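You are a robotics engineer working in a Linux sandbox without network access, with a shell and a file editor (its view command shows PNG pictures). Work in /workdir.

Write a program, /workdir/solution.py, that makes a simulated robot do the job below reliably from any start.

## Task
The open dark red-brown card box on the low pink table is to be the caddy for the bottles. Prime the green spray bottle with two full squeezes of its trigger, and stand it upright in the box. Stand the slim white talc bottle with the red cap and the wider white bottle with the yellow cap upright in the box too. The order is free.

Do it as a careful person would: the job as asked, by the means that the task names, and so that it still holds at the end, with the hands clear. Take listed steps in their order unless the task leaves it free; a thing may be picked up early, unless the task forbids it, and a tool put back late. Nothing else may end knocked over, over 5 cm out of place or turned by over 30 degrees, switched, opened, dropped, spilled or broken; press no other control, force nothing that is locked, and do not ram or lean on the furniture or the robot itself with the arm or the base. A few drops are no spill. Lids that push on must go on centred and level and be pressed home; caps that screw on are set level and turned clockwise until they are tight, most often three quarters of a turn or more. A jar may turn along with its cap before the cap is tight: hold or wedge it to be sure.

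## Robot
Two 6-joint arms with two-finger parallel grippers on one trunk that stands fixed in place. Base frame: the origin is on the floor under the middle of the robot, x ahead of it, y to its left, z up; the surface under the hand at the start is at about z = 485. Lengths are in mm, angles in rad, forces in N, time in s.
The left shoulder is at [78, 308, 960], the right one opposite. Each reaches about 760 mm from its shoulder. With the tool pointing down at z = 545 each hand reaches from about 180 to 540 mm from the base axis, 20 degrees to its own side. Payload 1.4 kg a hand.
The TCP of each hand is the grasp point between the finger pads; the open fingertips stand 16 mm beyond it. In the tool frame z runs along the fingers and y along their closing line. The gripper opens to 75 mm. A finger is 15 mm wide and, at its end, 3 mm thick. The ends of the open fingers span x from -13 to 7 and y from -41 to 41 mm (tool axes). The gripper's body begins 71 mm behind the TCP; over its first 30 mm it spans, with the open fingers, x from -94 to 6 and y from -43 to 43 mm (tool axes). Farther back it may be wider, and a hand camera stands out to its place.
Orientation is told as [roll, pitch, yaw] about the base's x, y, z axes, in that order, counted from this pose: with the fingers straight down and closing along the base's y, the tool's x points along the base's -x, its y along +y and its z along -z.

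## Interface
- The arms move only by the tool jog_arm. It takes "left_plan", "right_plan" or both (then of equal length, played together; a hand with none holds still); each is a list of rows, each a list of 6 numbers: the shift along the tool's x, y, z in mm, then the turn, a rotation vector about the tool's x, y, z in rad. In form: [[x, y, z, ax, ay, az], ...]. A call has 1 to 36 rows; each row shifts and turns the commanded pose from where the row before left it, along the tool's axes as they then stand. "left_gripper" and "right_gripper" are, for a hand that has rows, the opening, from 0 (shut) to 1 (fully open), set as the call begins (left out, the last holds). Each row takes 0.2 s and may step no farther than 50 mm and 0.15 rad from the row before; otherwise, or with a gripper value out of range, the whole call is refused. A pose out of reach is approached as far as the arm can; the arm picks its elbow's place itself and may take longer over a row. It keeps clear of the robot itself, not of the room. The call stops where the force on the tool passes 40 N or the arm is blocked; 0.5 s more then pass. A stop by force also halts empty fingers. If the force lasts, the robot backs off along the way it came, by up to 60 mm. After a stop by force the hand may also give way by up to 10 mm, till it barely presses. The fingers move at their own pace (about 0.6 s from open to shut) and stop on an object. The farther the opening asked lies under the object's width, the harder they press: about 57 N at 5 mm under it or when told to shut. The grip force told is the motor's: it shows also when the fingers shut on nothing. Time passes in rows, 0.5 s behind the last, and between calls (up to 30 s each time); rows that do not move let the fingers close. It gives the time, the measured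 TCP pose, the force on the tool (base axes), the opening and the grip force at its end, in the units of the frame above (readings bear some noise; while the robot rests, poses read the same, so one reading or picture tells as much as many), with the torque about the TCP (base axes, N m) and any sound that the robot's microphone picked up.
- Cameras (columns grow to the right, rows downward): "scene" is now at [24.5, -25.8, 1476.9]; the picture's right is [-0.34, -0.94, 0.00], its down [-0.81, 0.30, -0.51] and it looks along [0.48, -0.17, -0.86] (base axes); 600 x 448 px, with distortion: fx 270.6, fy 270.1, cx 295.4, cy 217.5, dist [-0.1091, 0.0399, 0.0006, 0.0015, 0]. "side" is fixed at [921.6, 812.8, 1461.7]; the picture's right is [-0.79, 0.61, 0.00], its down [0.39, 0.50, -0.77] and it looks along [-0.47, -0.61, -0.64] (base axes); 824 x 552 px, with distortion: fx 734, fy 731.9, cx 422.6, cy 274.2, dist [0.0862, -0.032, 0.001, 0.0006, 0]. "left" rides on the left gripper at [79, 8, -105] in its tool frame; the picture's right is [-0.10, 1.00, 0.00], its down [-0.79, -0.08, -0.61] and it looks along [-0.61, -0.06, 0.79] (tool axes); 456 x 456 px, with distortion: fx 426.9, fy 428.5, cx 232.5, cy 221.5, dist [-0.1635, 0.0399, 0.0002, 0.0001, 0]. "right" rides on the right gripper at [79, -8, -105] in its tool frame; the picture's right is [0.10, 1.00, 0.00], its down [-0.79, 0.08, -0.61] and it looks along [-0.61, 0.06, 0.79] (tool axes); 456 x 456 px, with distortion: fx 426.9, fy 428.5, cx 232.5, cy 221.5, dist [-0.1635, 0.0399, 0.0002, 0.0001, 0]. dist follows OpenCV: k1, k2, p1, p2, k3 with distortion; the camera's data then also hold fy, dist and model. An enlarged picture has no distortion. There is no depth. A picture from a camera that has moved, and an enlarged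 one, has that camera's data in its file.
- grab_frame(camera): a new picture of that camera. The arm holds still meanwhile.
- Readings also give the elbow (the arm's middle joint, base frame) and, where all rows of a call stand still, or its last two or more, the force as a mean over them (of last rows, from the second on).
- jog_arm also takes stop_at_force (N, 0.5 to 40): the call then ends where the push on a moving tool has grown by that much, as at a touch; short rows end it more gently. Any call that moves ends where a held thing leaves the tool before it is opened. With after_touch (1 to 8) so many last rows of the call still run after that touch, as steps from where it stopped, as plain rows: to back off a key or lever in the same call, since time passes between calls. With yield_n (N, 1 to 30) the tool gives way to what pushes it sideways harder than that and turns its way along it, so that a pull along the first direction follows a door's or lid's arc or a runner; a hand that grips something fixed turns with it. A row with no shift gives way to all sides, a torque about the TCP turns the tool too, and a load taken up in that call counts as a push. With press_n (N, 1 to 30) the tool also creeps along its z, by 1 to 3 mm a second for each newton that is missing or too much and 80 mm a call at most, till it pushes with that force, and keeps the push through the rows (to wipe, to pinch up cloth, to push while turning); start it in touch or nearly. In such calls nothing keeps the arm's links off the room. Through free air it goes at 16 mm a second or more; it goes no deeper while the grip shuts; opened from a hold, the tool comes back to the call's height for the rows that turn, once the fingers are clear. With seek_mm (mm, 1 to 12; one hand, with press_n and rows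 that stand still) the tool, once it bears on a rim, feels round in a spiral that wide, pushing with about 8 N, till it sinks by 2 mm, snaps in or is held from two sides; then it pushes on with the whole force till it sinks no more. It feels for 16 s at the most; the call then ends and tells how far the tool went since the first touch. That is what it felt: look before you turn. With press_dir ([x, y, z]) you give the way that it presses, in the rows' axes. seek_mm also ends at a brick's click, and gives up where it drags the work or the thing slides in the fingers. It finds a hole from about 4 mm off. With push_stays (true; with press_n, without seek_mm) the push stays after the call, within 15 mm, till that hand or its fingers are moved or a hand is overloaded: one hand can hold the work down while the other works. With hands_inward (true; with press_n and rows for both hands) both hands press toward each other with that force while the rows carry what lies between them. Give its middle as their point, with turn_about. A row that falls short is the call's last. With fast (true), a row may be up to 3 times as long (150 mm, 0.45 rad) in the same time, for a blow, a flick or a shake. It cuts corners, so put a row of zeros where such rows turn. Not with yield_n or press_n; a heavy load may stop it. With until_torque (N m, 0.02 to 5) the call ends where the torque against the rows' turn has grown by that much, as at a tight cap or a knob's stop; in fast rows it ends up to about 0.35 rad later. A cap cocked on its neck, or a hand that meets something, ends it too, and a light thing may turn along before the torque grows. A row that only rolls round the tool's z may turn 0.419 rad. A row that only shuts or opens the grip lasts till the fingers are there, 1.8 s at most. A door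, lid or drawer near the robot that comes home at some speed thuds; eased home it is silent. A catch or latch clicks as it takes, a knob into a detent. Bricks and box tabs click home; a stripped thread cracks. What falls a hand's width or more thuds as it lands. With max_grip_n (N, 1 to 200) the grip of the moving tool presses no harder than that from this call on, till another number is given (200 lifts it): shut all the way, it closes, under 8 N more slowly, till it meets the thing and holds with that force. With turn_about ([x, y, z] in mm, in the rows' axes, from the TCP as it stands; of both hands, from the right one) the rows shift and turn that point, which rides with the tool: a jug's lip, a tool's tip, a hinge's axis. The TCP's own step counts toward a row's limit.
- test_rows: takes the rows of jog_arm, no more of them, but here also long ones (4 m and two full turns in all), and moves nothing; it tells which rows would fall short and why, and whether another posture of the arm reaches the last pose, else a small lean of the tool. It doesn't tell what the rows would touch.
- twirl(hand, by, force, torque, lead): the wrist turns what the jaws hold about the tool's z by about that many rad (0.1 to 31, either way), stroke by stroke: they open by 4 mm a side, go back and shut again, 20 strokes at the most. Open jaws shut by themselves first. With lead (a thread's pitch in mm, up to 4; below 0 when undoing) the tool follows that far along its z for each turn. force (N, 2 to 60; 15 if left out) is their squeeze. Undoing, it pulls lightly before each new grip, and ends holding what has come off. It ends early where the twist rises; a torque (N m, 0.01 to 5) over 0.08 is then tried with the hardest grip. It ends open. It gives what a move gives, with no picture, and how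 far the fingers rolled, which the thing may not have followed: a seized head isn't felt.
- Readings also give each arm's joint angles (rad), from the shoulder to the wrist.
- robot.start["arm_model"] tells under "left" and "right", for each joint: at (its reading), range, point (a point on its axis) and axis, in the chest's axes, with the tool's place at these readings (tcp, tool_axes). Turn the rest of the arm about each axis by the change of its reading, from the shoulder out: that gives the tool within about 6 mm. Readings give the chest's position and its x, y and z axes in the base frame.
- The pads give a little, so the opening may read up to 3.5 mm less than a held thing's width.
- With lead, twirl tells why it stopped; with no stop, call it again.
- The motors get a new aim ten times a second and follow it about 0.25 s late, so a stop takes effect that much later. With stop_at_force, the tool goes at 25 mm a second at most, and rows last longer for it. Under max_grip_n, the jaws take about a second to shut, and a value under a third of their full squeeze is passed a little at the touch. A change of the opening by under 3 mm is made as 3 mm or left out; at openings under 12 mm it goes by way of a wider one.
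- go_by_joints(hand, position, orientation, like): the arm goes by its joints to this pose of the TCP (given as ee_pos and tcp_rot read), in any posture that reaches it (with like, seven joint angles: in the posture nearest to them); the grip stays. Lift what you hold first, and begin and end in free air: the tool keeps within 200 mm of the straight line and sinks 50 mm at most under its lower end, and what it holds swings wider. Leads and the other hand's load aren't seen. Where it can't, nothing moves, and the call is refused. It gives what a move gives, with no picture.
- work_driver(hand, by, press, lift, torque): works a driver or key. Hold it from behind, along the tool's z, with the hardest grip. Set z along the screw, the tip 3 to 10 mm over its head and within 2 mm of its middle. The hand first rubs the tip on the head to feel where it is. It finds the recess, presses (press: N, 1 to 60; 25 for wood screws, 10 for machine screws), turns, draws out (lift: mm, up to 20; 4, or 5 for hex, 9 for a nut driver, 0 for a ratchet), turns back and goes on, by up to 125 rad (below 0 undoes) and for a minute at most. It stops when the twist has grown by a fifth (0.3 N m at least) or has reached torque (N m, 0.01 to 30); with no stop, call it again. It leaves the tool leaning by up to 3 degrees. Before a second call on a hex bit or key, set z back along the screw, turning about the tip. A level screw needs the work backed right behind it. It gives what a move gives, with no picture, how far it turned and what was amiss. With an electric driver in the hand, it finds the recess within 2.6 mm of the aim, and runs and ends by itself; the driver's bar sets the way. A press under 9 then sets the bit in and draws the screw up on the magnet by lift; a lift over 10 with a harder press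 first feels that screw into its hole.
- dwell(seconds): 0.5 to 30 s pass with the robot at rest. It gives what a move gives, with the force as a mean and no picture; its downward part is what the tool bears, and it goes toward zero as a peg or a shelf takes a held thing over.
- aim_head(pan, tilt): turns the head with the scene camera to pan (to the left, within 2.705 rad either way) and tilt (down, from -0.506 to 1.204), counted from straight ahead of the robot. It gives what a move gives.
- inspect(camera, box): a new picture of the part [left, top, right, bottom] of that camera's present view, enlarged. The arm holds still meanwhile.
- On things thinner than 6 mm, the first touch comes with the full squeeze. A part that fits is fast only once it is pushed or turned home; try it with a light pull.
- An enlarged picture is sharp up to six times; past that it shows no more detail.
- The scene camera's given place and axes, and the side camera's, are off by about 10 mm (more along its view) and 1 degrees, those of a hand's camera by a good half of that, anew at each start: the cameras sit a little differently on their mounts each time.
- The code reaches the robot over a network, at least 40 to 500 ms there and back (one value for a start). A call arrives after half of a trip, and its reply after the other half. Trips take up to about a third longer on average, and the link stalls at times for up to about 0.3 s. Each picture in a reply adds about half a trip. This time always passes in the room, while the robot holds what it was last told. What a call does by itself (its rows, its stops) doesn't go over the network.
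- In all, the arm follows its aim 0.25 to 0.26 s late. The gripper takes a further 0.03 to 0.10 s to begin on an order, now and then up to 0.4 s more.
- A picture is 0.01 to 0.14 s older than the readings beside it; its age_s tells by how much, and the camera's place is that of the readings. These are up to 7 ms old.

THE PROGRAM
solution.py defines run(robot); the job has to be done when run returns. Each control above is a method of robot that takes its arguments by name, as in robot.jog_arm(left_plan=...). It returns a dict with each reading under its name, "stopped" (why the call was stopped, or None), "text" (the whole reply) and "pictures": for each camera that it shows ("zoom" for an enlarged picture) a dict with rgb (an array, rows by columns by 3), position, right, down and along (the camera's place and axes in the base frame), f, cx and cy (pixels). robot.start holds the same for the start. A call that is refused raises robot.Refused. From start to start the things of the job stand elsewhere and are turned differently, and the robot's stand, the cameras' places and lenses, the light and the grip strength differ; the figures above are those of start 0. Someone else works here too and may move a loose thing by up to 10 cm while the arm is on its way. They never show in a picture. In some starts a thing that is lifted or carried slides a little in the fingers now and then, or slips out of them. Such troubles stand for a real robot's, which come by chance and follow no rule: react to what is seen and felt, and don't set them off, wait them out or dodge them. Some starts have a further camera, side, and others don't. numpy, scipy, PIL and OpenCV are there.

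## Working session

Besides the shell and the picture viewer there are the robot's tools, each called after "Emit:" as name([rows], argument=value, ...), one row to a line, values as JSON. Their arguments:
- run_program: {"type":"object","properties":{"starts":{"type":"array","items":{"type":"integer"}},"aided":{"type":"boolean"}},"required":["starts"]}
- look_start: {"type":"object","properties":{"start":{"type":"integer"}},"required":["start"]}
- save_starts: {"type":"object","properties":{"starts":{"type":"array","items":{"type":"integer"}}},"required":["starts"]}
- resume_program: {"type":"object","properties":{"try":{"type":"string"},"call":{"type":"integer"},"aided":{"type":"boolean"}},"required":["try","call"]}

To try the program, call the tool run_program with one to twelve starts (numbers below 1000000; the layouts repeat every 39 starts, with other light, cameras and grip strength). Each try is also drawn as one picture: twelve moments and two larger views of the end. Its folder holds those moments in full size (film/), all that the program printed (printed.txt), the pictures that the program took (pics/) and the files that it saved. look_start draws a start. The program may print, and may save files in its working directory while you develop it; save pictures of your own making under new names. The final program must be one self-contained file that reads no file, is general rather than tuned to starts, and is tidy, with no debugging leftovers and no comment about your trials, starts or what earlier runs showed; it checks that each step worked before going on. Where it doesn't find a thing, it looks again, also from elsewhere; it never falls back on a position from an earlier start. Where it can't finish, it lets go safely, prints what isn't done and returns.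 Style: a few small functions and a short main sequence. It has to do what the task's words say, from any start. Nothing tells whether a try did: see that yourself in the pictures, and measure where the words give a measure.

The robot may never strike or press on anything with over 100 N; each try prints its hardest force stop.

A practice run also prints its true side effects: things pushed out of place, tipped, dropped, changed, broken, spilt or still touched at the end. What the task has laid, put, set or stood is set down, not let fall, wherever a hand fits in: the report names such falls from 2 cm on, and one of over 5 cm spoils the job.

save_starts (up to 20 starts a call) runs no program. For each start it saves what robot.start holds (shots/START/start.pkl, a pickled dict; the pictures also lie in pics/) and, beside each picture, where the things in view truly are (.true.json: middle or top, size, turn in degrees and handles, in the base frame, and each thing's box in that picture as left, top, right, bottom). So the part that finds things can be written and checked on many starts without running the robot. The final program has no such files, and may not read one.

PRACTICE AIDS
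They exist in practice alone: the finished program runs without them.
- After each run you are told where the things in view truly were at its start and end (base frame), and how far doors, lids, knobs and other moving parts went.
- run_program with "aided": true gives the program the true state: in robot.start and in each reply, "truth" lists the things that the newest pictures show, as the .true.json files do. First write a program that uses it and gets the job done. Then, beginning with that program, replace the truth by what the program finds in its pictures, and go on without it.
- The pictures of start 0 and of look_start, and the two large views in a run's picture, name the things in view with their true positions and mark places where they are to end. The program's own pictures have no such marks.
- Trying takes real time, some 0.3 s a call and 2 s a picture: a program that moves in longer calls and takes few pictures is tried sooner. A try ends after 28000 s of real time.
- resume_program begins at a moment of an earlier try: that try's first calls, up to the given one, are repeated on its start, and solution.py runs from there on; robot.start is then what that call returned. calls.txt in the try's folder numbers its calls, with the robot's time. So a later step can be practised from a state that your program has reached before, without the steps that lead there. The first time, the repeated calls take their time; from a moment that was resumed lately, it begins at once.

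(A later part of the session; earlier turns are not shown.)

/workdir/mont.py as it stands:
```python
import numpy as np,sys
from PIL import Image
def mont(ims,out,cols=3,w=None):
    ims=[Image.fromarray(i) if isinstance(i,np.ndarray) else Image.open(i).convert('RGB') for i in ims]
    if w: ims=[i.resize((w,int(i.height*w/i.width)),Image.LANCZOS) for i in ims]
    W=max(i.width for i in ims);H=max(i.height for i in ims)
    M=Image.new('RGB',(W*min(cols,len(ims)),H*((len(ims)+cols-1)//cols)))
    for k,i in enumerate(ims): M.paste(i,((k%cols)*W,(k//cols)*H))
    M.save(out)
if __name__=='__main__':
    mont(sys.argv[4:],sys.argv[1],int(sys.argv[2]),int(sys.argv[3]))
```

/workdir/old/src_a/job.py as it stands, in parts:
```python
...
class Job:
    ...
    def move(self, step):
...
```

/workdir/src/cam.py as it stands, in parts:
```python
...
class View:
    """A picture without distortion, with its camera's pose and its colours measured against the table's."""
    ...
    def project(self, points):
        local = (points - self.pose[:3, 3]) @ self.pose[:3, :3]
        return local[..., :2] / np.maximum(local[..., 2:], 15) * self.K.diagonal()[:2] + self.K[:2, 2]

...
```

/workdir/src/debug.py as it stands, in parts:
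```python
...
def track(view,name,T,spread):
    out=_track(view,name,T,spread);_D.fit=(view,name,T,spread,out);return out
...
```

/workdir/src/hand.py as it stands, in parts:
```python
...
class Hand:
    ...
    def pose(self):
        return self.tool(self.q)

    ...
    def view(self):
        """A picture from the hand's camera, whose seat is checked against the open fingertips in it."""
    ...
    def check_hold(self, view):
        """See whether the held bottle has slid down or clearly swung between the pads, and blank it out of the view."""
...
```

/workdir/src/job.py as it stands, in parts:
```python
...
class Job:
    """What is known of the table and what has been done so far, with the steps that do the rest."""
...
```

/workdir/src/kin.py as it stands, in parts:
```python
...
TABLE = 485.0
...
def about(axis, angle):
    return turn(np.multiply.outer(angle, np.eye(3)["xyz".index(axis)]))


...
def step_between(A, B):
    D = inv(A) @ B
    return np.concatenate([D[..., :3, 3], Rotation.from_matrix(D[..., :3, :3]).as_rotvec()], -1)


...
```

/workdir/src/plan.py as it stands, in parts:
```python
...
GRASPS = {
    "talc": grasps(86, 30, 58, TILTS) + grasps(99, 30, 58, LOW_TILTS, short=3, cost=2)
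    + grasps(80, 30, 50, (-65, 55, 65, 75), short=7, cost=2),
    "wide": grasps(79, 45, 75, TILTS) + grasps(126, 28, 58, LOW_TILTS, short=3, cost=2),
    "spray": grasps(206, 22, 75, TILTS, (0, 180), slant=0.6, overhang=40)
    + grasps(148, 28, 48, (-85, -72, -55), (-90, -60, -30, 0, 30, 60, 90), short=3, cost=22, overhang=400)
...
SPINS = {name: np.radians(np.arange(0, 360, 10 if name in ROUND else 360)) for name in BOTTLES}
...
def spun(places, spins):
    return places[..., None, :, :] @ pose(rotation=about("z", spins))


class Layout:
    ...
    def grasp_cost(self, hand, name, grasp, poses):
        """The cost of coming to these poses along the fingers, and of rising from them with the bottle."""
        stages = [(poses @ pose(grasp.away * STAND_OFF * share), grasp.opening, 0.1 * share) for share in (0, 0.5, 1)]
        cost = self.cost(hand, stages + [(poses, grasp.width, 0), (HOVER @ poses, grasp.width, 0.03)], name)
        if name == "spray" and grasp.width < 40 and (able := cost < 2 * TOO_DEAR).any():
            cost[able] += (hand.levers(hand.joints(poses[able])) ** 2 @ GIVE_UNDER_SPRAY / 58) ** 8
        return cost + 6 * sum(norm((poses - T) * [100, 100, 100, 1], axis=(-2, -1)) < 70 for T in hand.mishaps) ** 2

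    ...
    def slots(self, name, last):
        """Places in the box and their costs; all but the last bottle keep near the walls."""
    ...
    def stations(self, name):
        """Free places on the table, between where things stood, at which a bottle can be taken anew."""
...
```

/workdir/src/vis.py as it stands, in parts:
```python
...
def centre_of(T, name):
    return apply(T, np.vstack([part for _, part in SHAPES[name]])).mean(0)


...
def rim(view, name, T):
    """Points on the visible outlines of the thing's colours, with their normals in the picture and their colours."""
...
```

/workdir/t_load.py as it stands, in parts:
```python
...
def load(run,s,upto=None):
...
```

```bash
cd /workdir; grep -E "STEP|map|TROUBLE|lower|hold| at " runs/049_start551/log.txt | cut -c1-230 | sed 's/\(lower [lr] t[-0-9]* h[-0-9]* z[0-9]*\).*->/\1 ->/' | sed -n '9,60p'; echo; grep -E "STEP|map|TROUBLE|hold| way . [tws]" runs/049_start554/log.txt | cut -c1-230
```

```text
  83   146  at [0.1 0.5 0.9] ease 0
  89   152  hold 24 talc q 0.65 m 0.5 [-0.3 -0.  -0.7] [-0.4  0.4  0.2] gap 29.2
  94   162  hold 25 talc q 0.46 m 0.1 [-0.7 -0.1 -1.7] [ 0.  1. -0.] gap 29.1
 109   176  lower r t29 h-26 z89 -> -1 xy [3.  0.8] gap 29.1
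 119   193 map 29 |box [ 608. -101.] err [ 26.6 -19.8] yaw -0 |spray [548. 113.] err [ 24.  -14.4] yaw -1 |posy [ 414. -277.] err [ 18.  -21.8] |flask [ 221. -225.] err [ 13. -17.] |wide [560. -88.] err [ 29.7 -20. ] |talc [ 606. 
 119   193 STEP 2s shift spray l t15 h52 z205 askew 0
 129   210  at [ 0.8 -0.1 -0.3] ease 0
 136   217  hold 35 spray q 0.55 m 3.0 [ 1.1  0.6 -7. ] [ 0.2 -2.7 -0. ] gap 23.8
 138   223  hold 36 spray q 0.57 m 0.1 [-0.2  0.2 -0.9] [ 0.1 -1.4 -0.1] gap 23.8
 154   238  lower l t17 h-6 z214 -> -8 xy [ 0.9 -0.7] gap 23.8
 163   251 map 39 |box [ 608. -101.] err [ 26.7 -19.9] yaw -0 |posy [ 414. -277.] err [ 18.2 -21.8] |flask [ 221. -225.] err [ 13. -17.] |wide [559. -88.] err [ 29.2 -20. ] |talc [ 606. -174.] err [ 30.9 -21. ] |spray [539.  77.] 
 163   251 STEP 2s shift spray l t15 h-4 z205 askew 0
 174   269  at [ 0.4 -0.1 -0.6] ease 0
 181   276  hold 45 spray q 0.58 m 1.9 [-2.   1.1 -0.5] [ 0.4 -1.7  0.1] gap 23.8
 183   278  hold 46 spray q 0.58 m 0.2 [-0.6 -0.2  0.6] [-0.  -0.7  0.1] gap 23.8
 196   290  lower l t16 h-6 z207 -> -1 xy [-0.2 -0.1] gap 23.8
 205   304 map 49 |box [ 608. -101.] err [ 26.7 -19.9] yaw -0 |posy [ 414. -277.] err [ 18.1 -21.8] |flask [ 221. -225.] err [ 13. -17.] |wide [560. -88.] err [ 29.7 -20. ] |talc [ 606. -174.] err [ 31.  -20.8] |spray [534.  80.] 
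 205   304 STEP 2s shift spray l t15 h-4 z205 askew 0
 219   325  at [0.4 0.8 0.2] ease 0
 226   332  hold 55 spray q 0.55 m 2.0 [-1.6  1.6 -2. ] [ 0.5 -1.5  0.3] gap 23.8
 228   335  hold 56 spray q 0.57 m 0.3 [-0.3 -0.2  0.1] [-0.1 -0.5  0.3] gap 23.8
 244   350  lower l t15 h-7 z207 -> -2 xy [ 1.1 -0.3] gap 23.8
 253   363 map 59 |box [ 608. -101.] err [ 26.7 -20. ] yaw -0 |posy [ 415. -277.] err [ 18.5 -21.8] |flask [ 221. -225.] err [ 13. -17.] |wide [559. -88.] err [ 29.  -19.9] |talc [ 606. -174.] err [ 30.9 -21. ] |spray [536.  79.] 
 253   363 STEP 2s shift spray l t15 h-3 z205 askew 0
 264   381  at [ 0.  -0.2  0.3] ease 0
 270   387  hold 65 spray q 0.55 m 1.4 [ 0.1  1.6 -2.6] [ 0.4 -1.   0.1] gap 23.8
 272   390  hold 66 spray q 0.55 m 0.0 [-0.1 -0.1 -0. ] [ 0.  -0.3  0.1] gap 23.8
 285   402  lower l t16 h-6 z207 -> -1 xy [0.6 0.4] gap 23.8
 294   416 map 69 |box [ 608. -101.] err [ 26.7 -19.9] yaw -0 |posy [ 414. -277.] err [ 18.1 -21.5] |flask [ 221. -225.] err [ 13. -17.] |wide [559. -88.] err [ 29.4 -20. ] |talc [ 606. -174.] err [ 31.1 -21.2] |spray [535.  79.] 
 294   416 STEP 3s shift spray l t15 h-4 z205 askew 0
 304   433  at [-0.4 -0.9  0.2] ease 0
 311   440  hold 75 spray q 0.58 m 1.1 [-0.4  1.3 -0.2] [ 0.5 -1.4  0.1] gap 23.8
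 313   443  hold 76 spray q 0.58 m 0.1 [-0.3 -0.2  0.3] [ 0.  -0.5  0.2] gap 23.8
 326   455  lower l t16 h-6 z205 -> -1 xy [-1.6 -0. ] gap 23.8
 335   469 map 79 |box [ 608. -101.] err [ 26.7 -19.9] yaw -0 |posy [ 414. -277.] err [ 18.1 -21.7] |flask [ 221. -225.] err [ 13. -17.] |wide [559. -88.] err [ 29.3 -19.9] |talc [ 606. -174.] err [ 31.1 -21.2] |spray [532.  81.] 
 335   469 STEP 2s prime spray r t78 h20 z152 askew 0
 345   489  at [ 0.7 -1.1  0.8] ease 3
 357   504  at [ 0.5 -0.1  0. ] ease 6
 368   525 map 89 |box [ 608. -101.] err [ 26.7 -20. ] yaw -0 |posy [ 414. -277.] err [ 18.1 -21.8] |flask [ 221. -225.] err [ 13. -17.] |wide [559. -88.] err [ 29.4 -19.9] |talc [ 605. -174.] err [ 30.5 -21. ] |spray [522.  84.] 
 368   525 STEP 1s stow spray l t50 h-1 z202 askew 0
 380   547  at [ 1.3  0.5 -0.7] ease 0
 386   554  hold 96 spray q 0.45 m 1.1 [ 0.2 -0.3 -0.4] [-0.6  0.2  0.2] gap 23.8
 390   562  hold 97 spray q 0.44 m 0.1 [0.  0.  0.1] [-0.1  0.   0.1] gap 23.8
 400   571  lower l t50 h-19 z206 -> 7 xy [ 1.4 -1.9] gap 23.8
 409   588 map 101 |box [ 608. -101.] err [ 27.  -19.8] yaw 0 |posy [ 414. -277.] err [ 18.5 -22.4] |flask [ 221. -225.] err [ 13. -17.] |wide [560. -88.] err [ 29.6 -20.1] |talc [ 606. -174.] err [ 30.9 -21.1] |spray [640. -86.] 
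 409   588 STEP 0s None

  23    41 map 5 |talc [ 292. -116.] err [-15.1   5.8] |wide [528.  39.] err [-6.6  6. ] |box [670. -81.] err [-8.3  1.5] yaw 1 |spray [600. 129.] err [-4.9  6.5] yaw -1 |posy [ 388. -192.] err [-17.6   3.1] |flask [ 204. -148.] e
  23    41 STEP 28s stow wide r t60 h-35 z123
  44    94  hold 12 wide q 0.67 m 0.1 [ 0.7 -0.   0.7] [ 0.   2.1 -0. ] gap 26.5
  44    94   way r wide r t60 h-44 z202 [ 634. -122.] room [59, 57, 25] slid 14 lean 1 foot 132 1.6s
  48   101  hold 13 wide q 0.47 m 0.5 [-0.1  0.1 -1.1] [ 0.1  2.3 -0.1] gap 26.5
  48   101   way r wide r t40 h-44 z176 [412.  35.] room [24, 57, 52] slid 12 lean 20 foot 117 1.5s
  52   108  hold 15 wide q 0.66 m 0.4 [-0.3  0.   0.9] [ 0.   1.2 -0.1] gap 26.5
  52   108   way r wide r t59 h-45 z202 [ 633. -120.] room [56, 60, 25] slid 14 lean 19 foot 121 1.8s
  78   145 map 19 |talc [ 292. -117.] err [-15.2   5.4] |box [669. -81.] err [-9.   2.1] yaw -1 |spray [600. 128.] err [-4.9  6.2] yaw -1 |posy [ 388. -192.] err [-17.9   3. ] |flask [ 204. -148.] err [-14.2  -0.9] |wide [ 651. -1
  78   145 STEP 6s stow talc l t70 h-30 z95
  89   173 TROUBLE the talc bottle isn't where it was
 104   207 map 26 |talc [ 290. -118.] err [-16.9   3.8] |box [669. -81.] err [-8.7  2.3] yaw -2 |spray [600. 129.] err [-4.7  6.3] yaw -0 |posy [ 388. -192.] err [-18.2   3. ] |flask [ 204. -148.] err [-14.2  -0.9] |wide [ 651. -1
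 104   207 STEP 6s stow talc l t65 h-25 z78
 129   252  hold 33 talc q 0.53 m 9.5 [-1.9 -0.1  4.2] [ 0.1 -1.6  0.1] gap 29.2
 129   252   way l talc l t65 h4 z157 [607. -46.] room [15, 40, 26] slid 10 lean 2 foot 281 2.4s
 133   265  hold 34 talc q 0.46 m 2.2 [-2.   0.   1.5] [ 0.  -0.5  0.1] gap 29.2
 133   265   way l talc l t40 h34 z134 [500.   8.] room [30, 47, 57] slid 13 lean 25 foot 121 2.1s
 138   273  hold 36 talc q 0.60 m 1.2 [-1.4 -0.   1.2] [ 0.  0. -0.] gap 29.2
 138   273   way l talc l t65 h-5 z159 [610. -49.] room [65, 46, 26] slid 14 lean 24 foot 129 2.3s
 164   310 map 40 |box [669. -81.] err [-8.8  2. ] yaw -1 |spray [600. 128.] err [-4.8  6.3] yaw -1 |posy [ 388. -192.] err [-18.    3.1] |flask [ 204. -148.] err [-14.2  -0.9] |wide [ 651. -125.] err [-2.2  0.4] |talc [631. -61.]
 164   310 STEP 2s prime spray l t90 h52 z154 askew 0
 202   370 map 50 |box [669. -81.] err [-8.7  2.1] yaw -1 |spray [592. 138.] err [-3.9  6.4] yaw -1 |posy [ 388. -192.] err [-18.3   2.9] |flask [ 204. -148.] err [-14.2  -0.9] |wide [ 651. -125.] err [-2.3  0.5] |talc [631. -61.]
 202   370 STEP 4s shift spray l t30 h-24 z204 askew 15
 218   400 TROUBLE the left arm was stopped: stopped in row 7 (left hand): the held thing left the tool; the commanded pose is now the measured one
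 237   429 map 60 |box [669. -81.] err [-8.9  1.9] yaw -1 |posy [ 388. -192.] err [-17.9   3. ] |flask [ 204. -148.] err [-14.2  -0.9] |wide [ 650. -124.] err [-2.5  0.5] |talc [631. -61.] err [-2.7  1.7] |spray [582. 142.] err [-
 237   429 STEP 2s shift spray l t50 h3 z202 askew 28
 255   459  hold 66 spray q 0.47 m 1.1 [ 1.  -0.3  0. ] [-0.5  1.3 -0.2] gap 23.9
 255   459   way l spray l t50 h24 z277 [559.  78.] room [60, 60, 71] slid 73 lean 1 foot 75 1.1s
 257   462  hold 67 spray q 0.43 m 1.4 [-0.3 -0.2 -2.7] [-0.3 -3.2 -0. ] gap 23.8
 277   488 map 70 |box [669. -81.] err [-8.7  2.2] yaw -1 |posy [ 388. -192.] err [-18.3   2.9] |flask [ 204. -148.] err [-14.2  -0.9] |wide [ 651. -125.] err [-2.1  0.4] |talc [631. -61.] err [-2.6  1.7] |spray [569.  73.] err [-
 277   488 STEP 1s stow spray r t70 h-36 z201 askew 0
 301   524  hold 77 spray q 0.54 m 0.3 [ 1.9 -0.1  0.9] [-0.3  0.6  0. ] gap 23.8
 301   524   way r spray r t70 h-30 z277 [696. -74.] room [67, 24, 12] slid 10 lean 1 foot 164 1.5s
 306   538  hold 78 spray q 0.63 m 0.7 [ 0.3  0.  -0.4] [ 0.4 -0.4  0.2] gap 23.8
 327   567 map 82 |box [669. -81.] err [-8.7  1.9] yaw -1 |posy [ 388. -192.] err [-17.8   2.9] |flask [ 204. -148.] err [-14.2  -0.9] |wide [ 650. -124.] err [-2.6  0.8] |talc [631. -61.] err [-3.   1.9] |spray [704. -74.] err [-
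 327   567 STEP 0s None
```

```bash
cd /workdir; sed -n '20,200p' src/kin.py; cat src/cam.py; cat runs/048_start554/pics/119_left.json; ls *.py; ls shots | head -50 | tr '\n' ' '; sed -n '/STEP 6s stow talc l t70/,/TROUBLE/p' runs/049_start554/log.txt | cut -c1-200
```

```text
TOOL_DOWN = np.diag([-1.0, 1.0, -1.0])


class Trouble(Exception):
    """A step didn't work out, and the table has to be looked at again."""


def require(condition, complaint):
    if not condition:
        raise Trouble(complaint)


# ---------------------------------------------------------------- poses and the arms' geometry

BASE = {"left": np.array([60.0, 300.0, 960.0]), "right": np.array([60.0, -300.0, 960.0])}
SHOULDER, UPPER, FORE, CRANK, WRIST = 20.0, 264.0, 252.2, 0.2402, 74.0
WRIST_TO_TCP = np.array([44.5, 0.0, 166.0])
LOW = np.array([-2.5, -1.49, 0.5, -1.49, -1.49, -2.01])
HIGH = np.array([2.5, 2.01, 3.0, 1.49, 1.49, 2.01])
SPARE_RANGE = 0.03


def turn(vector):
    vector = np.asarray(vector, float)
    return Rotation.from_rotvec(vector.reshape(-1, 3)).as_matrix().reshape(vector.shape + (3,))


def about(axis, angle):
    return turn(np.multiply.outer(angle, np.eye(3)["xyz".index(axis)]))


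def pose(position=(0, 0, 0), rotation=np.eye(3)):
    position, rotation = np.asarray(position, float), np.asarray(rotation, float)
    T = np.zeros(np.broadcast_shapes(position.shape[:-1], rotation.shape[:-2]) + (4, 4))
    T[..., :3, :3], T[..., :3, 3], T[..., 3, 3] = rotation, position, 1
    return T


def apply(T, points):
    return points @ np.swapaxes(T[..., :3, :3], -1, -2) + T[..., None, :3, 3]


def dot(a, b):
    return (a * b).sum(-1)


def grid(*axes):
    return [values.ravel() for values in np.meshgrid(*axes, indexing="ij")]


def step_between(A, B):
    D = inv(A) @ B
    return np.concatenate([D[..., :3, 3], Rotation.from_matrix(D[..., :3, :3]).as_rotvec()], -1)


def stepped(A, step):
    return A @ pose(step[..., :3], turn(step[..., 3:]))


def apart(A, B):
    """How far two poses differ, a turn counting as what it does at a hand's length."""
    step = step_between(A, B)
    return max(norm(step[:3]), 100 * norm(step[3:]))


def tool_axes(heading, tilt):
    """Fingers closing level and leaning from straight down toward the heading."""
    return about("z", heading) @ about("y", -tilt) @ TOOL_DOWN


def arm_joints(side, q):
    """Where the elbow and the two wrist joints are."""
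    point, points = BASE[side] + about("z", q[..., 0]) @ [SHOULDER, 0, 0], []
    for length, angle in ((UPPER, q[..., 1]), (FORE, q[..., 1:3].sum(-1) - CRANK), (WRIST, q[..., 1:4].sum(-1))):
        point = point + length * np.stack([np.sin(angle) * np.cos(q[..., 0]), np.sin(angle) * np.sin(q[..., 0]),
                                           np.cos(angle)], -1)
        points.append(point)
    return points


def forward(side, q):
    R = about("z", q[..., 0]) @ about("y", q[..., 1:4].sum(-1)) @ about("x", -q[..., 4]) @ about("z", q[..., 5])
    return pose(arm_joints(side, q)[-1] + R @ WRIST_TO_TCP, R)


def inverse(side, T):
    """The joint angles for tool poses; the elbow comes out straight where they are out of reach."""
    x, z = T[..., :3, 0], T[..., :3, 2]
    w = T[..., :3, 3] - T[..., :3, :3] @ WRIST_TO_TCP - BASE[side]
    swing = np.arctan2(w[..., 1], w[..., 0])
    out = np.stack([np.cos(swing), np.sin(swing), 0 * swing], -1)
    pitch = np.arctan2(dot(z, out), z[..., 2]) % (2 * np.pi)
    r = dot(w, out) - SHOULDER - WRIST * np.sin(pitch)
    h = w[..., 2] - WRIST * np.cos(pitch)
    bend = np.arccos(np.clip((r * r + h * h - UPPER ** 2 - FORE ** 2) / (2 * UPPER * FORE), -1, 1))
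    lift = np.arctan2(r, h) - np.arctan2(FORE * np.sin(bend), UPPER + FORE * np.cos(bend))
    unrolled = out * np.cos(pitch)[..., None] - UP * np.sin(pitch)[..., None]
    roll = np.arctan2(dot(x, np.cross(z, unrolled)), dot(x, unrolled))
    yaw = np.arcsin(np.clip(dot(z, np.cross(UP, out)), -1, 1))
    return np.stack([swing, lift, bend + CRANK, pitch - lift - bend - CRANK, yaw, roll], -1)


def read_pose(reply, side):
    return pose(reply[side + "_ee_pos"], Rotation.from_euler("xyz", reply[side + "_tcp_rot"]).as_matrix() @ TOOL_DOWN)


# ---------------------------------------------------------------- pictures

class View:
    """A picture without distortion, with its camera's pose and its colours measured against the table's."""

    def __init__(self, picture):
        self.K = np.array([[picture["f"], 0, picture["cx"]], [0, picture.get("fy", picture["f"]), picture["cy"]], [0, 0, 1]])
        self.rgb = np.ascontiguousarray(picture["rgb"])
        if "dist" in picture:
            self.rgb = cv2.undistort(self.rgb, self.K, np.asarray(picture["dist"], float))
        axes = np.array([picture["right"], picture["down"], picture["along"]]).T
        self.pose = pose(picture["position"], Rotation.from_matrix(axes).as_matrix())
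        image = cv2.GaussianBlur(self.rgb.astype(np.float32), (0, 0), 1.0) + 2
        r, g, b = np.moveaxis(image * 150 / table_colour(image), -1, 0)
        red, blue = np.log(r / g), np.log(b / g)
        tones = np.log(cv2.GaussianBlur(self.rgb.astype(np.float32), (0, 0), 0.8) + 15)
        self.grey, self.tones = g, tones @ np.float32([[0.3, 1.2, 0], [0.5, -1.2, -1], [0.2, 0, 1]])
        self.hidden = np.pad(np.zeros(np.array(g.shape) - 10, np.uint8), 5, constant_values=1)
        self.masks = {name: mask.astype(np.uint8) for name, mask in {
            "red": (red > 0.5) & (r - g > 48) & (blue > -0.25),
            "yellow": (red > -0.2) & (red < 0.26) & (blue < -0.55) & (g > 50),
            "orange": (red > 0.24) & (red < 1.0) & (blue < -0.6) & (r > 85),
            "green": (red < -0.35) & (blue < -0.15) & (g > 15),
            "maroon": (red + blue > 0.17) & (blue > -0.1) & (r - g < 48) & (g < 100),
            "salmon": (red > 0.18) & (red < 0.6) & (blue < -0.06) & (blue > -0.45) & (r > 55),
            "leaf": (red + blue < -0.08) & (red > -0.45) & (red < 0.02) & (blue > -0.6),
            "white": (np.abs(red) < 0.2) & (np.abs(blue) < 0.25) & (g > 35),
            "pale": (np.abs(red) < 0.15) & (np.abs(blue) < 0.15) & (g > 65),
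        }.items()}

    def project(self, points):
        local = (points - self.pose[:3, 3]) @ self.pose[:3, :3]
        return local[..., :2] / np.maximum(local[..., 2:], 15) * self.K.diagonal()[:2] + self.K[:2, 2]

    def ray(self, pixel):
        return self.pose[:3, :3] @ np.linalg.solve(self.K, [pixel[0], pixel[1], 1])

    def at_height(self, pixel, z):
        ray = self.ray(pixel)
        return self.pose[:3, 3] + ray * (z - self.pose[2, 3]) / min(ray[2], -1e-3)

    def depth(self, point):
        return dot(point - self.pose[:3, 3], self.pose[:3, 2])

    def hide(self, *parts):
        """Leave out of account what lies behind these convex parts."""
        for corners in parts:
            self.hidden |= grow(fill(np.zeros_like(self.hidden), self, corners), 7)


def table_colour(image):
    """The pinkest of the picture's bright, nearly grey colours."""
    pixels = image[::4, ::4].reshape(-1, 3)
    red, blue = np.log(pixels[:, ::2] / pixels[:, 1:2]).T
    pale = (pixels[:, 1] > 0.6 * np.percentile(pixels[:, 1], 90)) & (np.abs(red) < 0.3) & (np.abs(blue) < 0.25)
    if pale.sum() < 100:
        return np.array([155.0, 143.0, 143.0])
    pink = (red + blue)[pale]
    return np.median(pixels[pale][pink >= np.percentile(pink, 65)], 0)


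def grow(mask, radius):
    return cv2.dilate(mask, cv2.getStructuringElement(cv2.MORPH_ELLIPSE, (2 * int(radius) + 1,) * 2))
{"position": [309.7, -4.1, 618.1], "right": [0.99, -0.0599, 0.1276], "down": [-0.0991, 0.3467, 0.9327], "along": [-0.1002, -0.936, 0.3373], "f": 426.9, "cx": 232.5, "cy": 221.5, "fy": 428.5, "dist": [-0.1635, 0.0399, 0.0002, 0.0001, 0], "model": "radial", "age_s": 0.04}dump.py
e.py
ed.py
exp1.py
exp2.py
exp3.py
geo.py
mont.py
solution.py
t_ask.py
t_blk.py
t_col.py
t_det.py
t_elb.py
t_err.py
t_f.py
t_f2.py
t_fin.py
t_fin2.py
t_fin3.py
t_fit.py
t_hold.py
t_lean.py
t_lean2.py
t_lean3.py
t_lee.py
t_load.py
t_loc.py
t_m.py
t_map.py
t_marg.py
t_moved.py
t_moved2.py
t_mx.py
t_plan.py
t_red.py
t_rng.py
t_room.py
t_room2.py
t_sc.py
t_sl.py
t_vp.py
t_way.py
t_x.py
vv.py
0 1 10 107 11 12 13 14 15 16 17 18 19 2 20 200 201 202 203 204 205 206 207 208 209 21 210 211 212 213 214 215 216 217 218 219 22 220 221 222 223 224 225 226 227 228 229 23 230 231   78   145 STEP 6s stow talc l t70 h-30 z95
  78   145   way l None l t30 h3 z201 [492.  21.] room [85, 79, 75]  0.1s
  81   158  sight 20 l box  q 0.68 m 6.0 s 0.9 [-0.1  5.   9.4] [-1.1  0.3  0. ] E [ 0.1 -0.3 -0.3  2.   0.7  0.7] [-7.3 10.9 -1.1] err [-9.6  3.5] yaw -2
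  81   158   way l None l t10 h-36 z245 [292. -25.] room [73, 53, 56]  0.1s
  85   164  sight 21 l talc  q 0.75 m 1.6 s 1.5 [-4.1 -6.9  3.8] [-0.2  0.8 -0.1] E [-0.1 -0.3 -0.1  1.8  1.3  0.5] [-4.5 15.1 -3. ] err [-15.7   4.7]
  85   164   way l None l t70 h-37 z130 [293. -19.] room [57, 73, 38]  0.1s
  89   173  sight 22 l talc UNSEEN q 0.19 m 2.5 s 4.0 [ -3.3 -12.6  -0.7] [-0.1  0.9  0.3] E [-0.1 -0.3 -0.1  1.8  1.3  0.5] [-4.5 15.1 -3. ] err [-15.7   4.7]
  89   173 TROUBLE the talc bottle isn't where it was
```

```bash
cd /workdir; export OMP_NUM_THREADS=1; cat > t_554.py <<'E'
import json,numpy as np
from PIL import Image
src=''.join(open('src/%s.py'%n).read() for n in 'kin cam vis hand plan job'.split());exec(src)
np.set_printoptions(suppress=True,precision=1,linewidth=180)
d='runs/048_start554/pics/'
def pic(n):
    p=json.load(open(d+n+'.json'));p['rgb']=np.array(Image.open(d+n+'.png').convert('RGB'));return p
import pickle,glob
print(glob.glob('shots/554*'))
E
python t_554.py
```

```text
[]
```

Emit:
save_starts(starts=[554,551])

```text
shots/554: start.pkl, pics/000_scene.true.json, pics/000_right.true.json, pics/000_left.true.json, pics/000_side.true.json
shots/551: start.pkl, pics/000_scene.true.json, pics/000_right.true.json, pics/000_left.true.json, pics/000_side.true.json
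```

```bash
cd /workdir; export OMP_NUM_THREADS=1; cat >> t_554.py <<'E'
class R:
    start=pickle.load(open('shots/554/start.pkl','rb'))
    def grab_frame(s,camera): return {'pictures':{camera:s.p}}
r=R();job=Job(r);h=job.hands[0]
h.error=np.r_[np.radians([-.1,-.3,-.1,1.8,1.3,.5]),-4.5,15.1,-3]
for n in ('101','105','110'):
    r.p=pic(n+'_left');h.view()
print('mount',step_between(np.eye(4),h.mount)*[1,1,1,57,57,57])
job.things={'box':pose([669,-81,TABLE],about('z',np.radians(-77))),'spray':pose([600,128,TABLE],about('z',np.radians(-54))),'posy':pose([388,-192,TABLE]),'flask':pose([204,-148,TABLE]),'wide':pose([660,-127,TABLE+4])}
job.spots=[T[:2,3] for T in job.things.values()]+[np.array([292,-117]),np.array([528,39])]
g=[g for g in GRASPS['talc'] if abs(np.degrees(np.arctan2(-g.pose[2,0],-g.pose[2,2]))-70)<1][1]
h.gap=29.2;h.load='talc';h.hold=inv(g.pose);job.last_pick=g
def show(tag):
    L=job.layout;P=inv(h.hold)
    out=[]
    for places in (L.slots('talc',False)[0],L.stations('talc')[0]):
        out.append(L.grasp_cost(h,'talc',g,spun(places,SPINS['talc'])@P).min())
    print(tag,'tilt %.1f height %.1f off %.1f'%(np.degrees(np.arctan2(-P[2,0],-P[2,2])),P[2,3],np.hypot(*P[:2,3])),'costs',np.round(out))
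show('nominal')
for n in ('119','123','126','129','133','136'):
    r.p=pic(n+'_left');v=h.view()
    T, hinge, pads = h.pose @ h.hold, h.pose[:3, 1], h.pose[:3, 3]
    slide, swing = np.r_[12 * T[:3, 2], 0, 0, 0], 0.2 * np.r_[np.cross(hinge, centre_of(T, h.load) - pads), hinge]
    spread = np.diag([1.5, 1.5, 1.5, 0.01, 0.01, 0.01]) ** 2 + np.outer(slide, slide)
    a,b = track(v, h.load, T, spread), track(v, h.load, T, spread + np.outer(swing, swing))
    print(n,'slid %.2f'%a.match,a.move*[1,1,1,57,57,57],'swung %.2f'%b.match,b.move*[1,1,1,57,57,57])
    h.check_hold(v);show(n)
for dz in (0,4,8,12,16):
  for dt in (-5,0,5):
    h.hold=inv(pose([0,0,-dz])@g.pose@pose(rotation=about('y',np.radians(dt))));show('dz %d dt %d'%(dz,dt))
E
python t_554.py
```

```text
['shots/554']
mount [ 2.7 -3.4  6.9 -0.   0.1  0.2]
nominal tilt 70.0 height 95.3 off 4.5 costs [1. 1.]
119 slid 0.45 [-0.   4.  -0.6 -0.3 -0.1  0.1] swung 0.56 [-0.1  6.9 -3.6 12.5 -0.1  0.5]
119 tilt 82.5 height 98.6 off 4.6 costs [   63. 10000.]
123 slid 0.55 [ 0.  -0.1 -0.  -0.   0.   0. ] swung 0.55 [-0.  -0.2 -0.  -0.3  0.  -0. ]
123 tilt 82.5 height 98.6 off 4.7 costs [   60. 10000.]
126 slid 0.54 [ 0.1 -0.3  0.1 -0.1  0.1  0. ] swung 0.54 [ 0.  -0.6  0.1 -0.9  0.1 -0. ]
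126 tilt 82.5 height 98.4 off 4.9 costs [  62. 1114.]
129 slid 0.53 [ 0.   0.  -0.  -0.1 -0.  -0. ] swung 0.53 [ 0.  -0.2  0.  -1.   0.  -0. ]
129 tilt 82.4 height 98.5 off 4.9 costs [ 53. 334.]
133 slid 0.53 [ 0.   0.1  0.4 -0.2  0.  -0. ] swung 0.53 [-0.  -0.3  0.3 -1.8  0.  -0.1]
133 tilt 82.2 height 98.2 off 4.6 costs [   51. 10000.]
136 slid 0.52 [ 0.   0.1 -0.4 -0.1 -0.  -0. ] swung 0.52 [ 0.  -0.  -0.4 -1.   0.  -0. ]
136 tilt 82.1 height 98.5 off 4.5 costs [   36. 10000.]
dz 0 dt -5 tilt 75.0 height 95.3 off 4.5 costs [2. 2.]
dz 0 dt 0 tilt 70.0 height 95.3 off 4.5 costs [1. 1.]
dz 0 dt 5 tilt 65.0 height 95.3 off 4.5 costs [1. 0.]
dz 4 dt -5 tilt 75.0 height 91.3 off 4.5 costs [4. 5.]
dz 4 dt 0 tilt 70.0 height 91.3 off 4.5 costs [2. 1.]
dz 4 dt 5 tilt 65.0 height 91.3 off 4.5 costs [2. 0.]
dz 8 dt -5 tilt 75.0 height 87.3 off 4.5 costs [ 7. 17.]
dz 8 dt 0 tilt 70.0 height 87.3 off 4.5 costs [2. 1.]
dz 8 dt 5 tilt 65.0 height 87.3 off 4.5 costs [2. 1.]
dz 12 dt -5 tilt 75.0 height 83.3 off 4.5 costs [  20. 2658.]
dz 12 dt 0 tilt 70.0 height 83.3 off 4.5 costs [3. 2.]
dz 12 dt 5 tilt 65.0 height 83.3 off 4.5 costs [3. 1.]
dz 16 dt -5 tilt 75.0 height 79.3 off 4.5 costs [ 2670. 10000.]
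dz 16 dt 0 tilt 70.0 height 79.3 off 4.5 costs [6. 5.]
dz 16 dt 5 tilt 65.0 height 79.3 off 4.5 costs [5. 1.]
```

```bash
cd /workdir; cat > solution.py <<'E'
def run(robot):
    print(robot.start.get("t"), robot.start.get("left_ee_pos"), robot.start.get("left_tcp_rot"), robot.start.get("left_finger_gap"))
    robot.grab_frame(camera="left")
E
export OMP_NUM_THREADS=1; cat >> t_554.py <<'E'
h.hold=inv(g.pose);r.p=pic('119_left');v=h.view()
T, hinge, pads = h.pose @ h.hold, h.pose[:3, 1], h.pose[:3, 3]
slide, swing = np.r_[12 * T[:3, 2], 0, 0, 0], 0.2 * np.r_[np.cross(hinge, centre_of(T, h.load) - pads), hinge]
spread = np.diag([1.5, 1.5, 1.5, 0.01, 0.01, 0.01]) ** 2 + np.outer(slide, slide)
a,b = track(v, h.load, T, spread), track(v, h.load, T, spread + np.outer(swing, swing))
ims=[]
for F in (T,a.pose,b.pose):
    im=(255*(v.rgb/255.)**.6).astype(np.uint8)
    for p in v.project(rim(v,'talc',F)[0]): cv2.circle(im,tuple(p.round().astype(int).tolist()),1,(0,255,255),-1)
    ims.append(im)
from mont import mont
mont(ims,'pics/z.png',3,600)
E
python t_554.py >/dev/null
```

```text
(no output)
```

Emit:
resume_program(try="048_start554", call=99, aided=true)

```text
start 554: the program ran to its end; ended at 192 s after 1 calls; force stops 0; side effects: talc bottle is still touched; talc bottle/cap is still touched; picture: runs/051_start554/film.png
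truly, at the start (base frame, mm): water spray bottle trigger middle [581.0, 154.0, 665.0], turned to -0.0 degrees (shut 0.0, open 20.0); water spray bottle middle [600.0, 129.0, 597.0], turned -54.0 degrees; gift case top [678.0, -83.0, 489.0], turned -77.0 degrees; talc bottle middle [307.0, -122.0, 538.0], turned -21.0 degrees; micellar water bottle middle [535.0, 33.0, 551.0], turned 176.0 degrees; flask cap middle [218.0, -147.0, 703.0], turned 45.0 degrees; white silk posy middle [406.0, -195.0, 597.0], turned 45.0 degrees; talc bottle cap middle [307.0, -122.0, 585.0], turned -21.0 degrees; vacuum flask middle [218.0, -147.0, 596.0], turned 45.0 degrees; small vase middle [410.0, -198.0, 533.0], turned 45.0 degrees; lid middle [535.0, 33.0, 612.0], turned 176.0 degrees; bubble tissue box middle [252.0, -368.0, 533.0], turned 42.0 degrees
truly, at the end (base frame, mm): water spray bottle trigger middle [581.0, 154.0, 665.0], turned to -0.0 degrees (shut 0.0, open 20.0); water spray bottle middle [600.0, 129.0, 597.0], turned -54.0 degrees; gift case top [680.0, -83.0, 489.0], turned -77.0 degrees; talc bottle middle [303.0, -118.0, 607.0], turned -21.0 degrees; micellar water bottle middle [665.0, -129.0, 555.0], turned 143.0 degrees; talc bottle cap middle [303.0, -119.0, 653.0], turned -21.0 degrees; flask cap middle [218.0, -147.0, 703.0], turned 45.0 degrees; vacuum flask middle [218.0, -147.0, 596.0], turned 45.0 degrees; white silk posy middle [406.0, -195.0, 597.0], turned 45.0 degrees; small vase middle [410.0, -198.0, 533.0], turned 45.0 degrees; bubble tissue box middle [252.0, -368.0, 533.0], turned 42.0 degrees; lid middle [665.0, -129.0, 616.0], turned 143.0 degrees; keepsake box middle [680.0, -83.0, 510.0], turned -77.0 degrees
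truly, parts that move: water spray bottle trigger turns from 0 (shut) to 20 (open) degrees: -0 at the start, -0 to -0 on the way, -0 at the end
191.9 [296.5, -128.0, 660.3] [0.112, -1.259, -1.709] 28.7
```

View /workdir/pics/z.png

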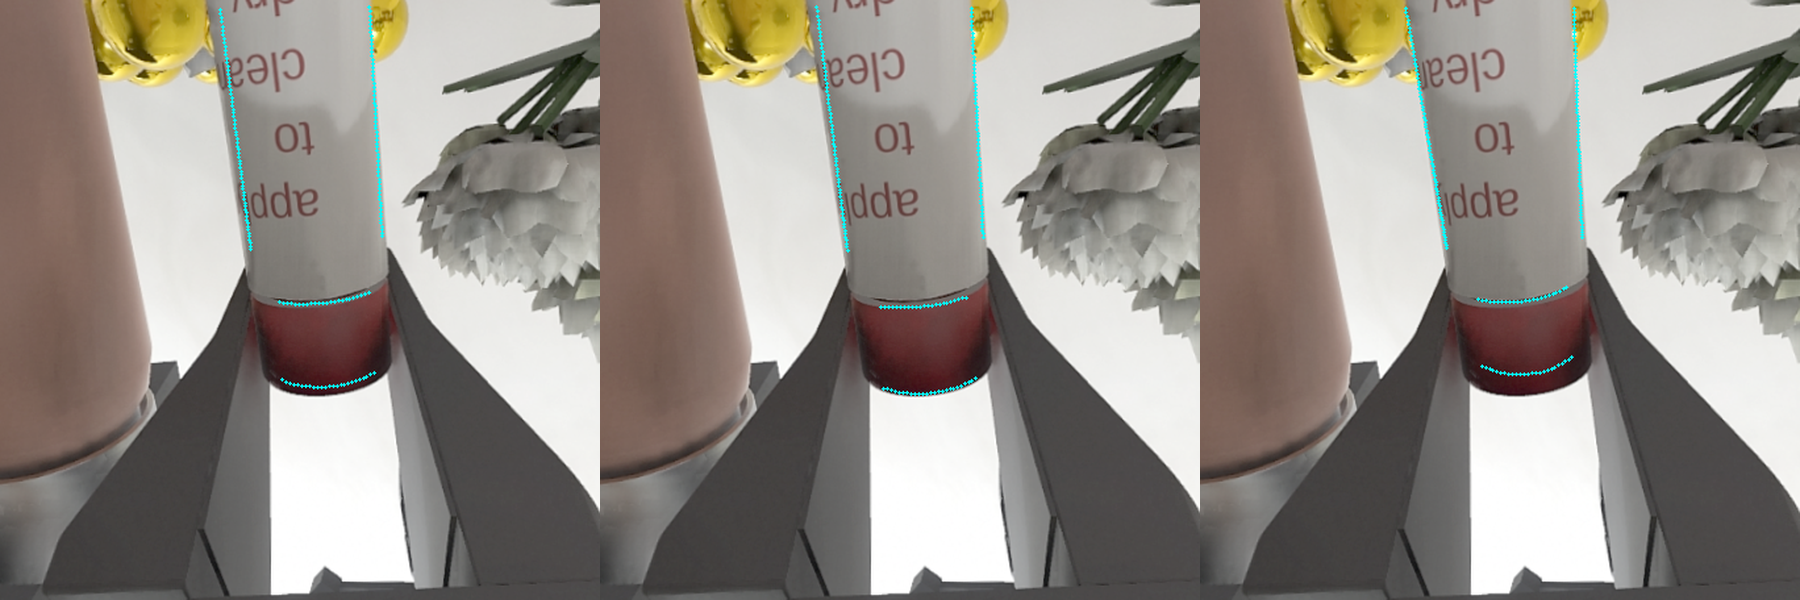

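```bash
cd /workdir; cat t_hold.py; for r in runs/0[1-4]*_start*; do [ -f $r/log.txt ] && grep -c ' hold ' $r/log.txt | sed "s|^|${r:5:3} |"; done | awk '{s[$1]+=$2} END{for(k in s) print k,s[k]}' | sort | tr '\n' ';'; grep -H ' lean z' runs/0[2-4]*/log.txt | awk '{d=$(NF-1); if (d+0>4 || d+0<-4) print}' | cut -c1-120 | head -20
```

```text
exec(''.join(open(f'src/{n}.py').read() for n in('kin','cam','vis')))
import pickle,glob,re
np.set_printoptions(suppress=True,linewidth=200,precision=1)
for f in sorted(glob.glob('runs/01[4-9]_*/log.txt')):
    first=False
    for l in open(f):
        if ' grip ' in l: first=True
        m=re.search(r' hold (\d+) ',l)
        if not m or not first: continue
        first=False
        pic,P,n,T0,S,gap,load,hid=pickle.load(open(f[:-7]+'s%02d.pkl'%int(m[1]),'rb'))
        v=View(pic);v.pose=P;v.hidden=hid
        w,V=np.linalg.eigh(S[3:,3:]);y=V[:,2]
        def both(T):
            ax=T[:3,2];S1=np.diag([1.5,1.5,1.5,.01,.01,.01])**2;S1[:3,:3]+=12**2*np.outer(ax,ax)
            S2=S1.copy();c=centre_of(T,n);g=apply(T,np.array([[0,0,{'talc':86,'wide':79 if gap>35 else 126,'spray':210 if gap<25 else 150}[n]]]))[0]
            d=np.r_[np.cross(y,c-g),y];S2+=0.2**2*np.outer(d,d)
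            return track(v,n,T,S1),track(v,n,T,S2),g
        a,b,g=both(T0)
        o='%s %3s %-5s axial q%.2f slide %5.1f side %.1f| free q%.2f %5.1f deg'%(f[5:-8],m[1],n,a.match,a.move[:3]@T0[:3,2],norm(np.cross(a.move[:3],T0[:3,2])),b.match,np.degrees(b.move[3:]@y))
        for sw in(-15,15):
            T=pose(g,turn(-y*np.radians(sw)))@pose(-g)@T0;a,b,_=both(T)
            o+=' || %d: q%.2f q%.2f %5.1f'%(sw,a.match,b.match,np.degrees(b.move[3:]@y))
        print(o)
010 0;011 0;013 32;014 28;016 41;019 33;020 31;023 51;031 62;032 67;033 53;034 50;035 56;037 9;047 94;049 26;runs/032_start147/log.txt: 261   523  lean z 47 6 deg
runs/032_start147/log.txt: 283   558  lean z 2 6 deg
runs/032_start148/log.txt:  74   178  lean z 5 6 deg
runs/032_start155/log.txt: 197   402  lean z 6 7 deg
runs/033_start147/log.txt: 138   329  lean z 5 8 deg
runs/033_start251/log.txt:  74   159  lean z 6 7 deg
runs/049_start554/log.txt: 154   292  lean z 5 5 deg
```

```bash
cd /workdir; export OMP_NUM_THREADS=1; cat > t_sw.py <<'E'
exec(''.join(open(f'src/{n}.py').read() for n in('kin','cam','vis')))
import pickle,glob,re,sys
np.set_printoptions(suppress=True,linewidth=200,precision=1)
rows=[]
for f in sorted(glob.glob('runs/0[234]*/log.txt')):
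    if int(f[5:8])<23: continue
    L=open(f).readlines()
    for i,l in enumerate(L):
        m=re.search(r' hold (\d+) ',l)
        if not m: continue
        pic,P,n,T0,S,gap,load,hid=pickle.load(open(f[:-7]+'s%02d.pkl'%int(m[1]),'rb'))
        v=View(pic);v.pose=P;v.hidden=hid
        y=np.linalg.eigh(S[3:,3:])[1][:,2]
        S1=np.diag([1.5,1.5,1.5,.01,.01,.01])**2;S1[:3,:3]+=12**2*np.outer(T0[:3,2],T0[:3,2])
        a,b=track(v,n,T0,S1),track(v,n,T0,S)
        los=centre_of(T0,n)-P[:3,3];look=np.degrees(np.arccos(abs(P[:3,2]@T0[:3,2])))
        nxt=next((x.split('lean')[1].strip() for x in L[i:] if '  lean ' in x),'')
        sd=np.degrees(np.sqrt(y@b.spread[3:,3:]@y))
        rows.append((f[5:-8],m[1],n,look,a.match,b.match,np.degrees(b.move[3:]@y),sd,a.move[:3]@T0[:3,2],nxt))
pickle.dump(rows,open('sw.pkl','wb'))
print(len(rows))
for r in rows:
    if r[5]>r[4]+0.06 and abs(r[6])>5: print('%s %3s %-5s look %2.0f slid %.2f swung %.2f %5.1f deg sd %.1f slide %.0f | %s'%r,'ACCEPT' if r[5]>r[4]+.11 and r[5]>.44 and abs(r[6])>5.7 else '')
E
time python t_sw.py
```

```text
468
023_start109  68 talc  look 68 slid 0.42 swung 0.55  -9.3 deg sd 0.9 slide -2 | z 1 4 deg ACCEPT
023_start127  70 spray look 52 slid 0.18 swung 0.50   9.1 deg sd 0.4 slide -10 | z 5 1 deg ACCEPT
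032_start148  14 talc  look  8 slid 0.77 swung 0.91   7.6 deg sd 4.6 slide 5 | z 5 6 deg ACCEPT
032_start173  23 talc  look 78 slid 0.35 swung 0.45 -11.5 deg sd 2.1 slide 2 | z 5 0 deg 
033_start140  36 spray look 38 slid 0.44 swung 0.54  -5.6 deg sd 0.5 slide 2 | z 0 0 deg 
033_start193  42 spray look 52 slid 0.51 swung 0.60  -5.4 deg sd 0.4 slide -6 | z 1 1 deg 
033_start251  10 wide  look 82 slid 0.36 swung 0.47  -6.4 deg sd 1.5 slide 3 | z 6 7 deg 
033_start251  12 wide  look 82 slid 0.45 swung 0.57  -7.1 deg sd 1.5 slide 2 | z 6 7 deg ACCEPT
034_start349  42 spray look 53 slid 0.50 swung 0.62  -5.1 deg sd 0.4 slide -5 | ? 
035_start395  33 spray look 53 slid 0.55 swung 0.63  -5.4 deg sd 0.4 slide -8 | ? 
035_start397  41 spray look 76 slid 0.41 swung 0.53  -5.9 deg sd 0.5 slide -1 | ? ACCEPT
035_start398  23 wide  look 83 slid 0.35 swung 0.44  -8.0 deg sd 1.6 slide 1 | ? 
035_start398  25 wide  look 83 slid 0.39 swung 0.52 -11.1 deg sd 1.5 slide 1 | ? ACCEPT
035_start401  12 wide  look 82 slid 0.43 swung 0.50  -6.9 deg sd 1.7 slide 1 | ? 
047_start447  13 wide  look 82 slid 0.52 swung 0.60  -8.4 deg sd 1.5 slide -0 | ? 
real	0m38.709s
user	0m36.179s
sys	0m0.979s
```

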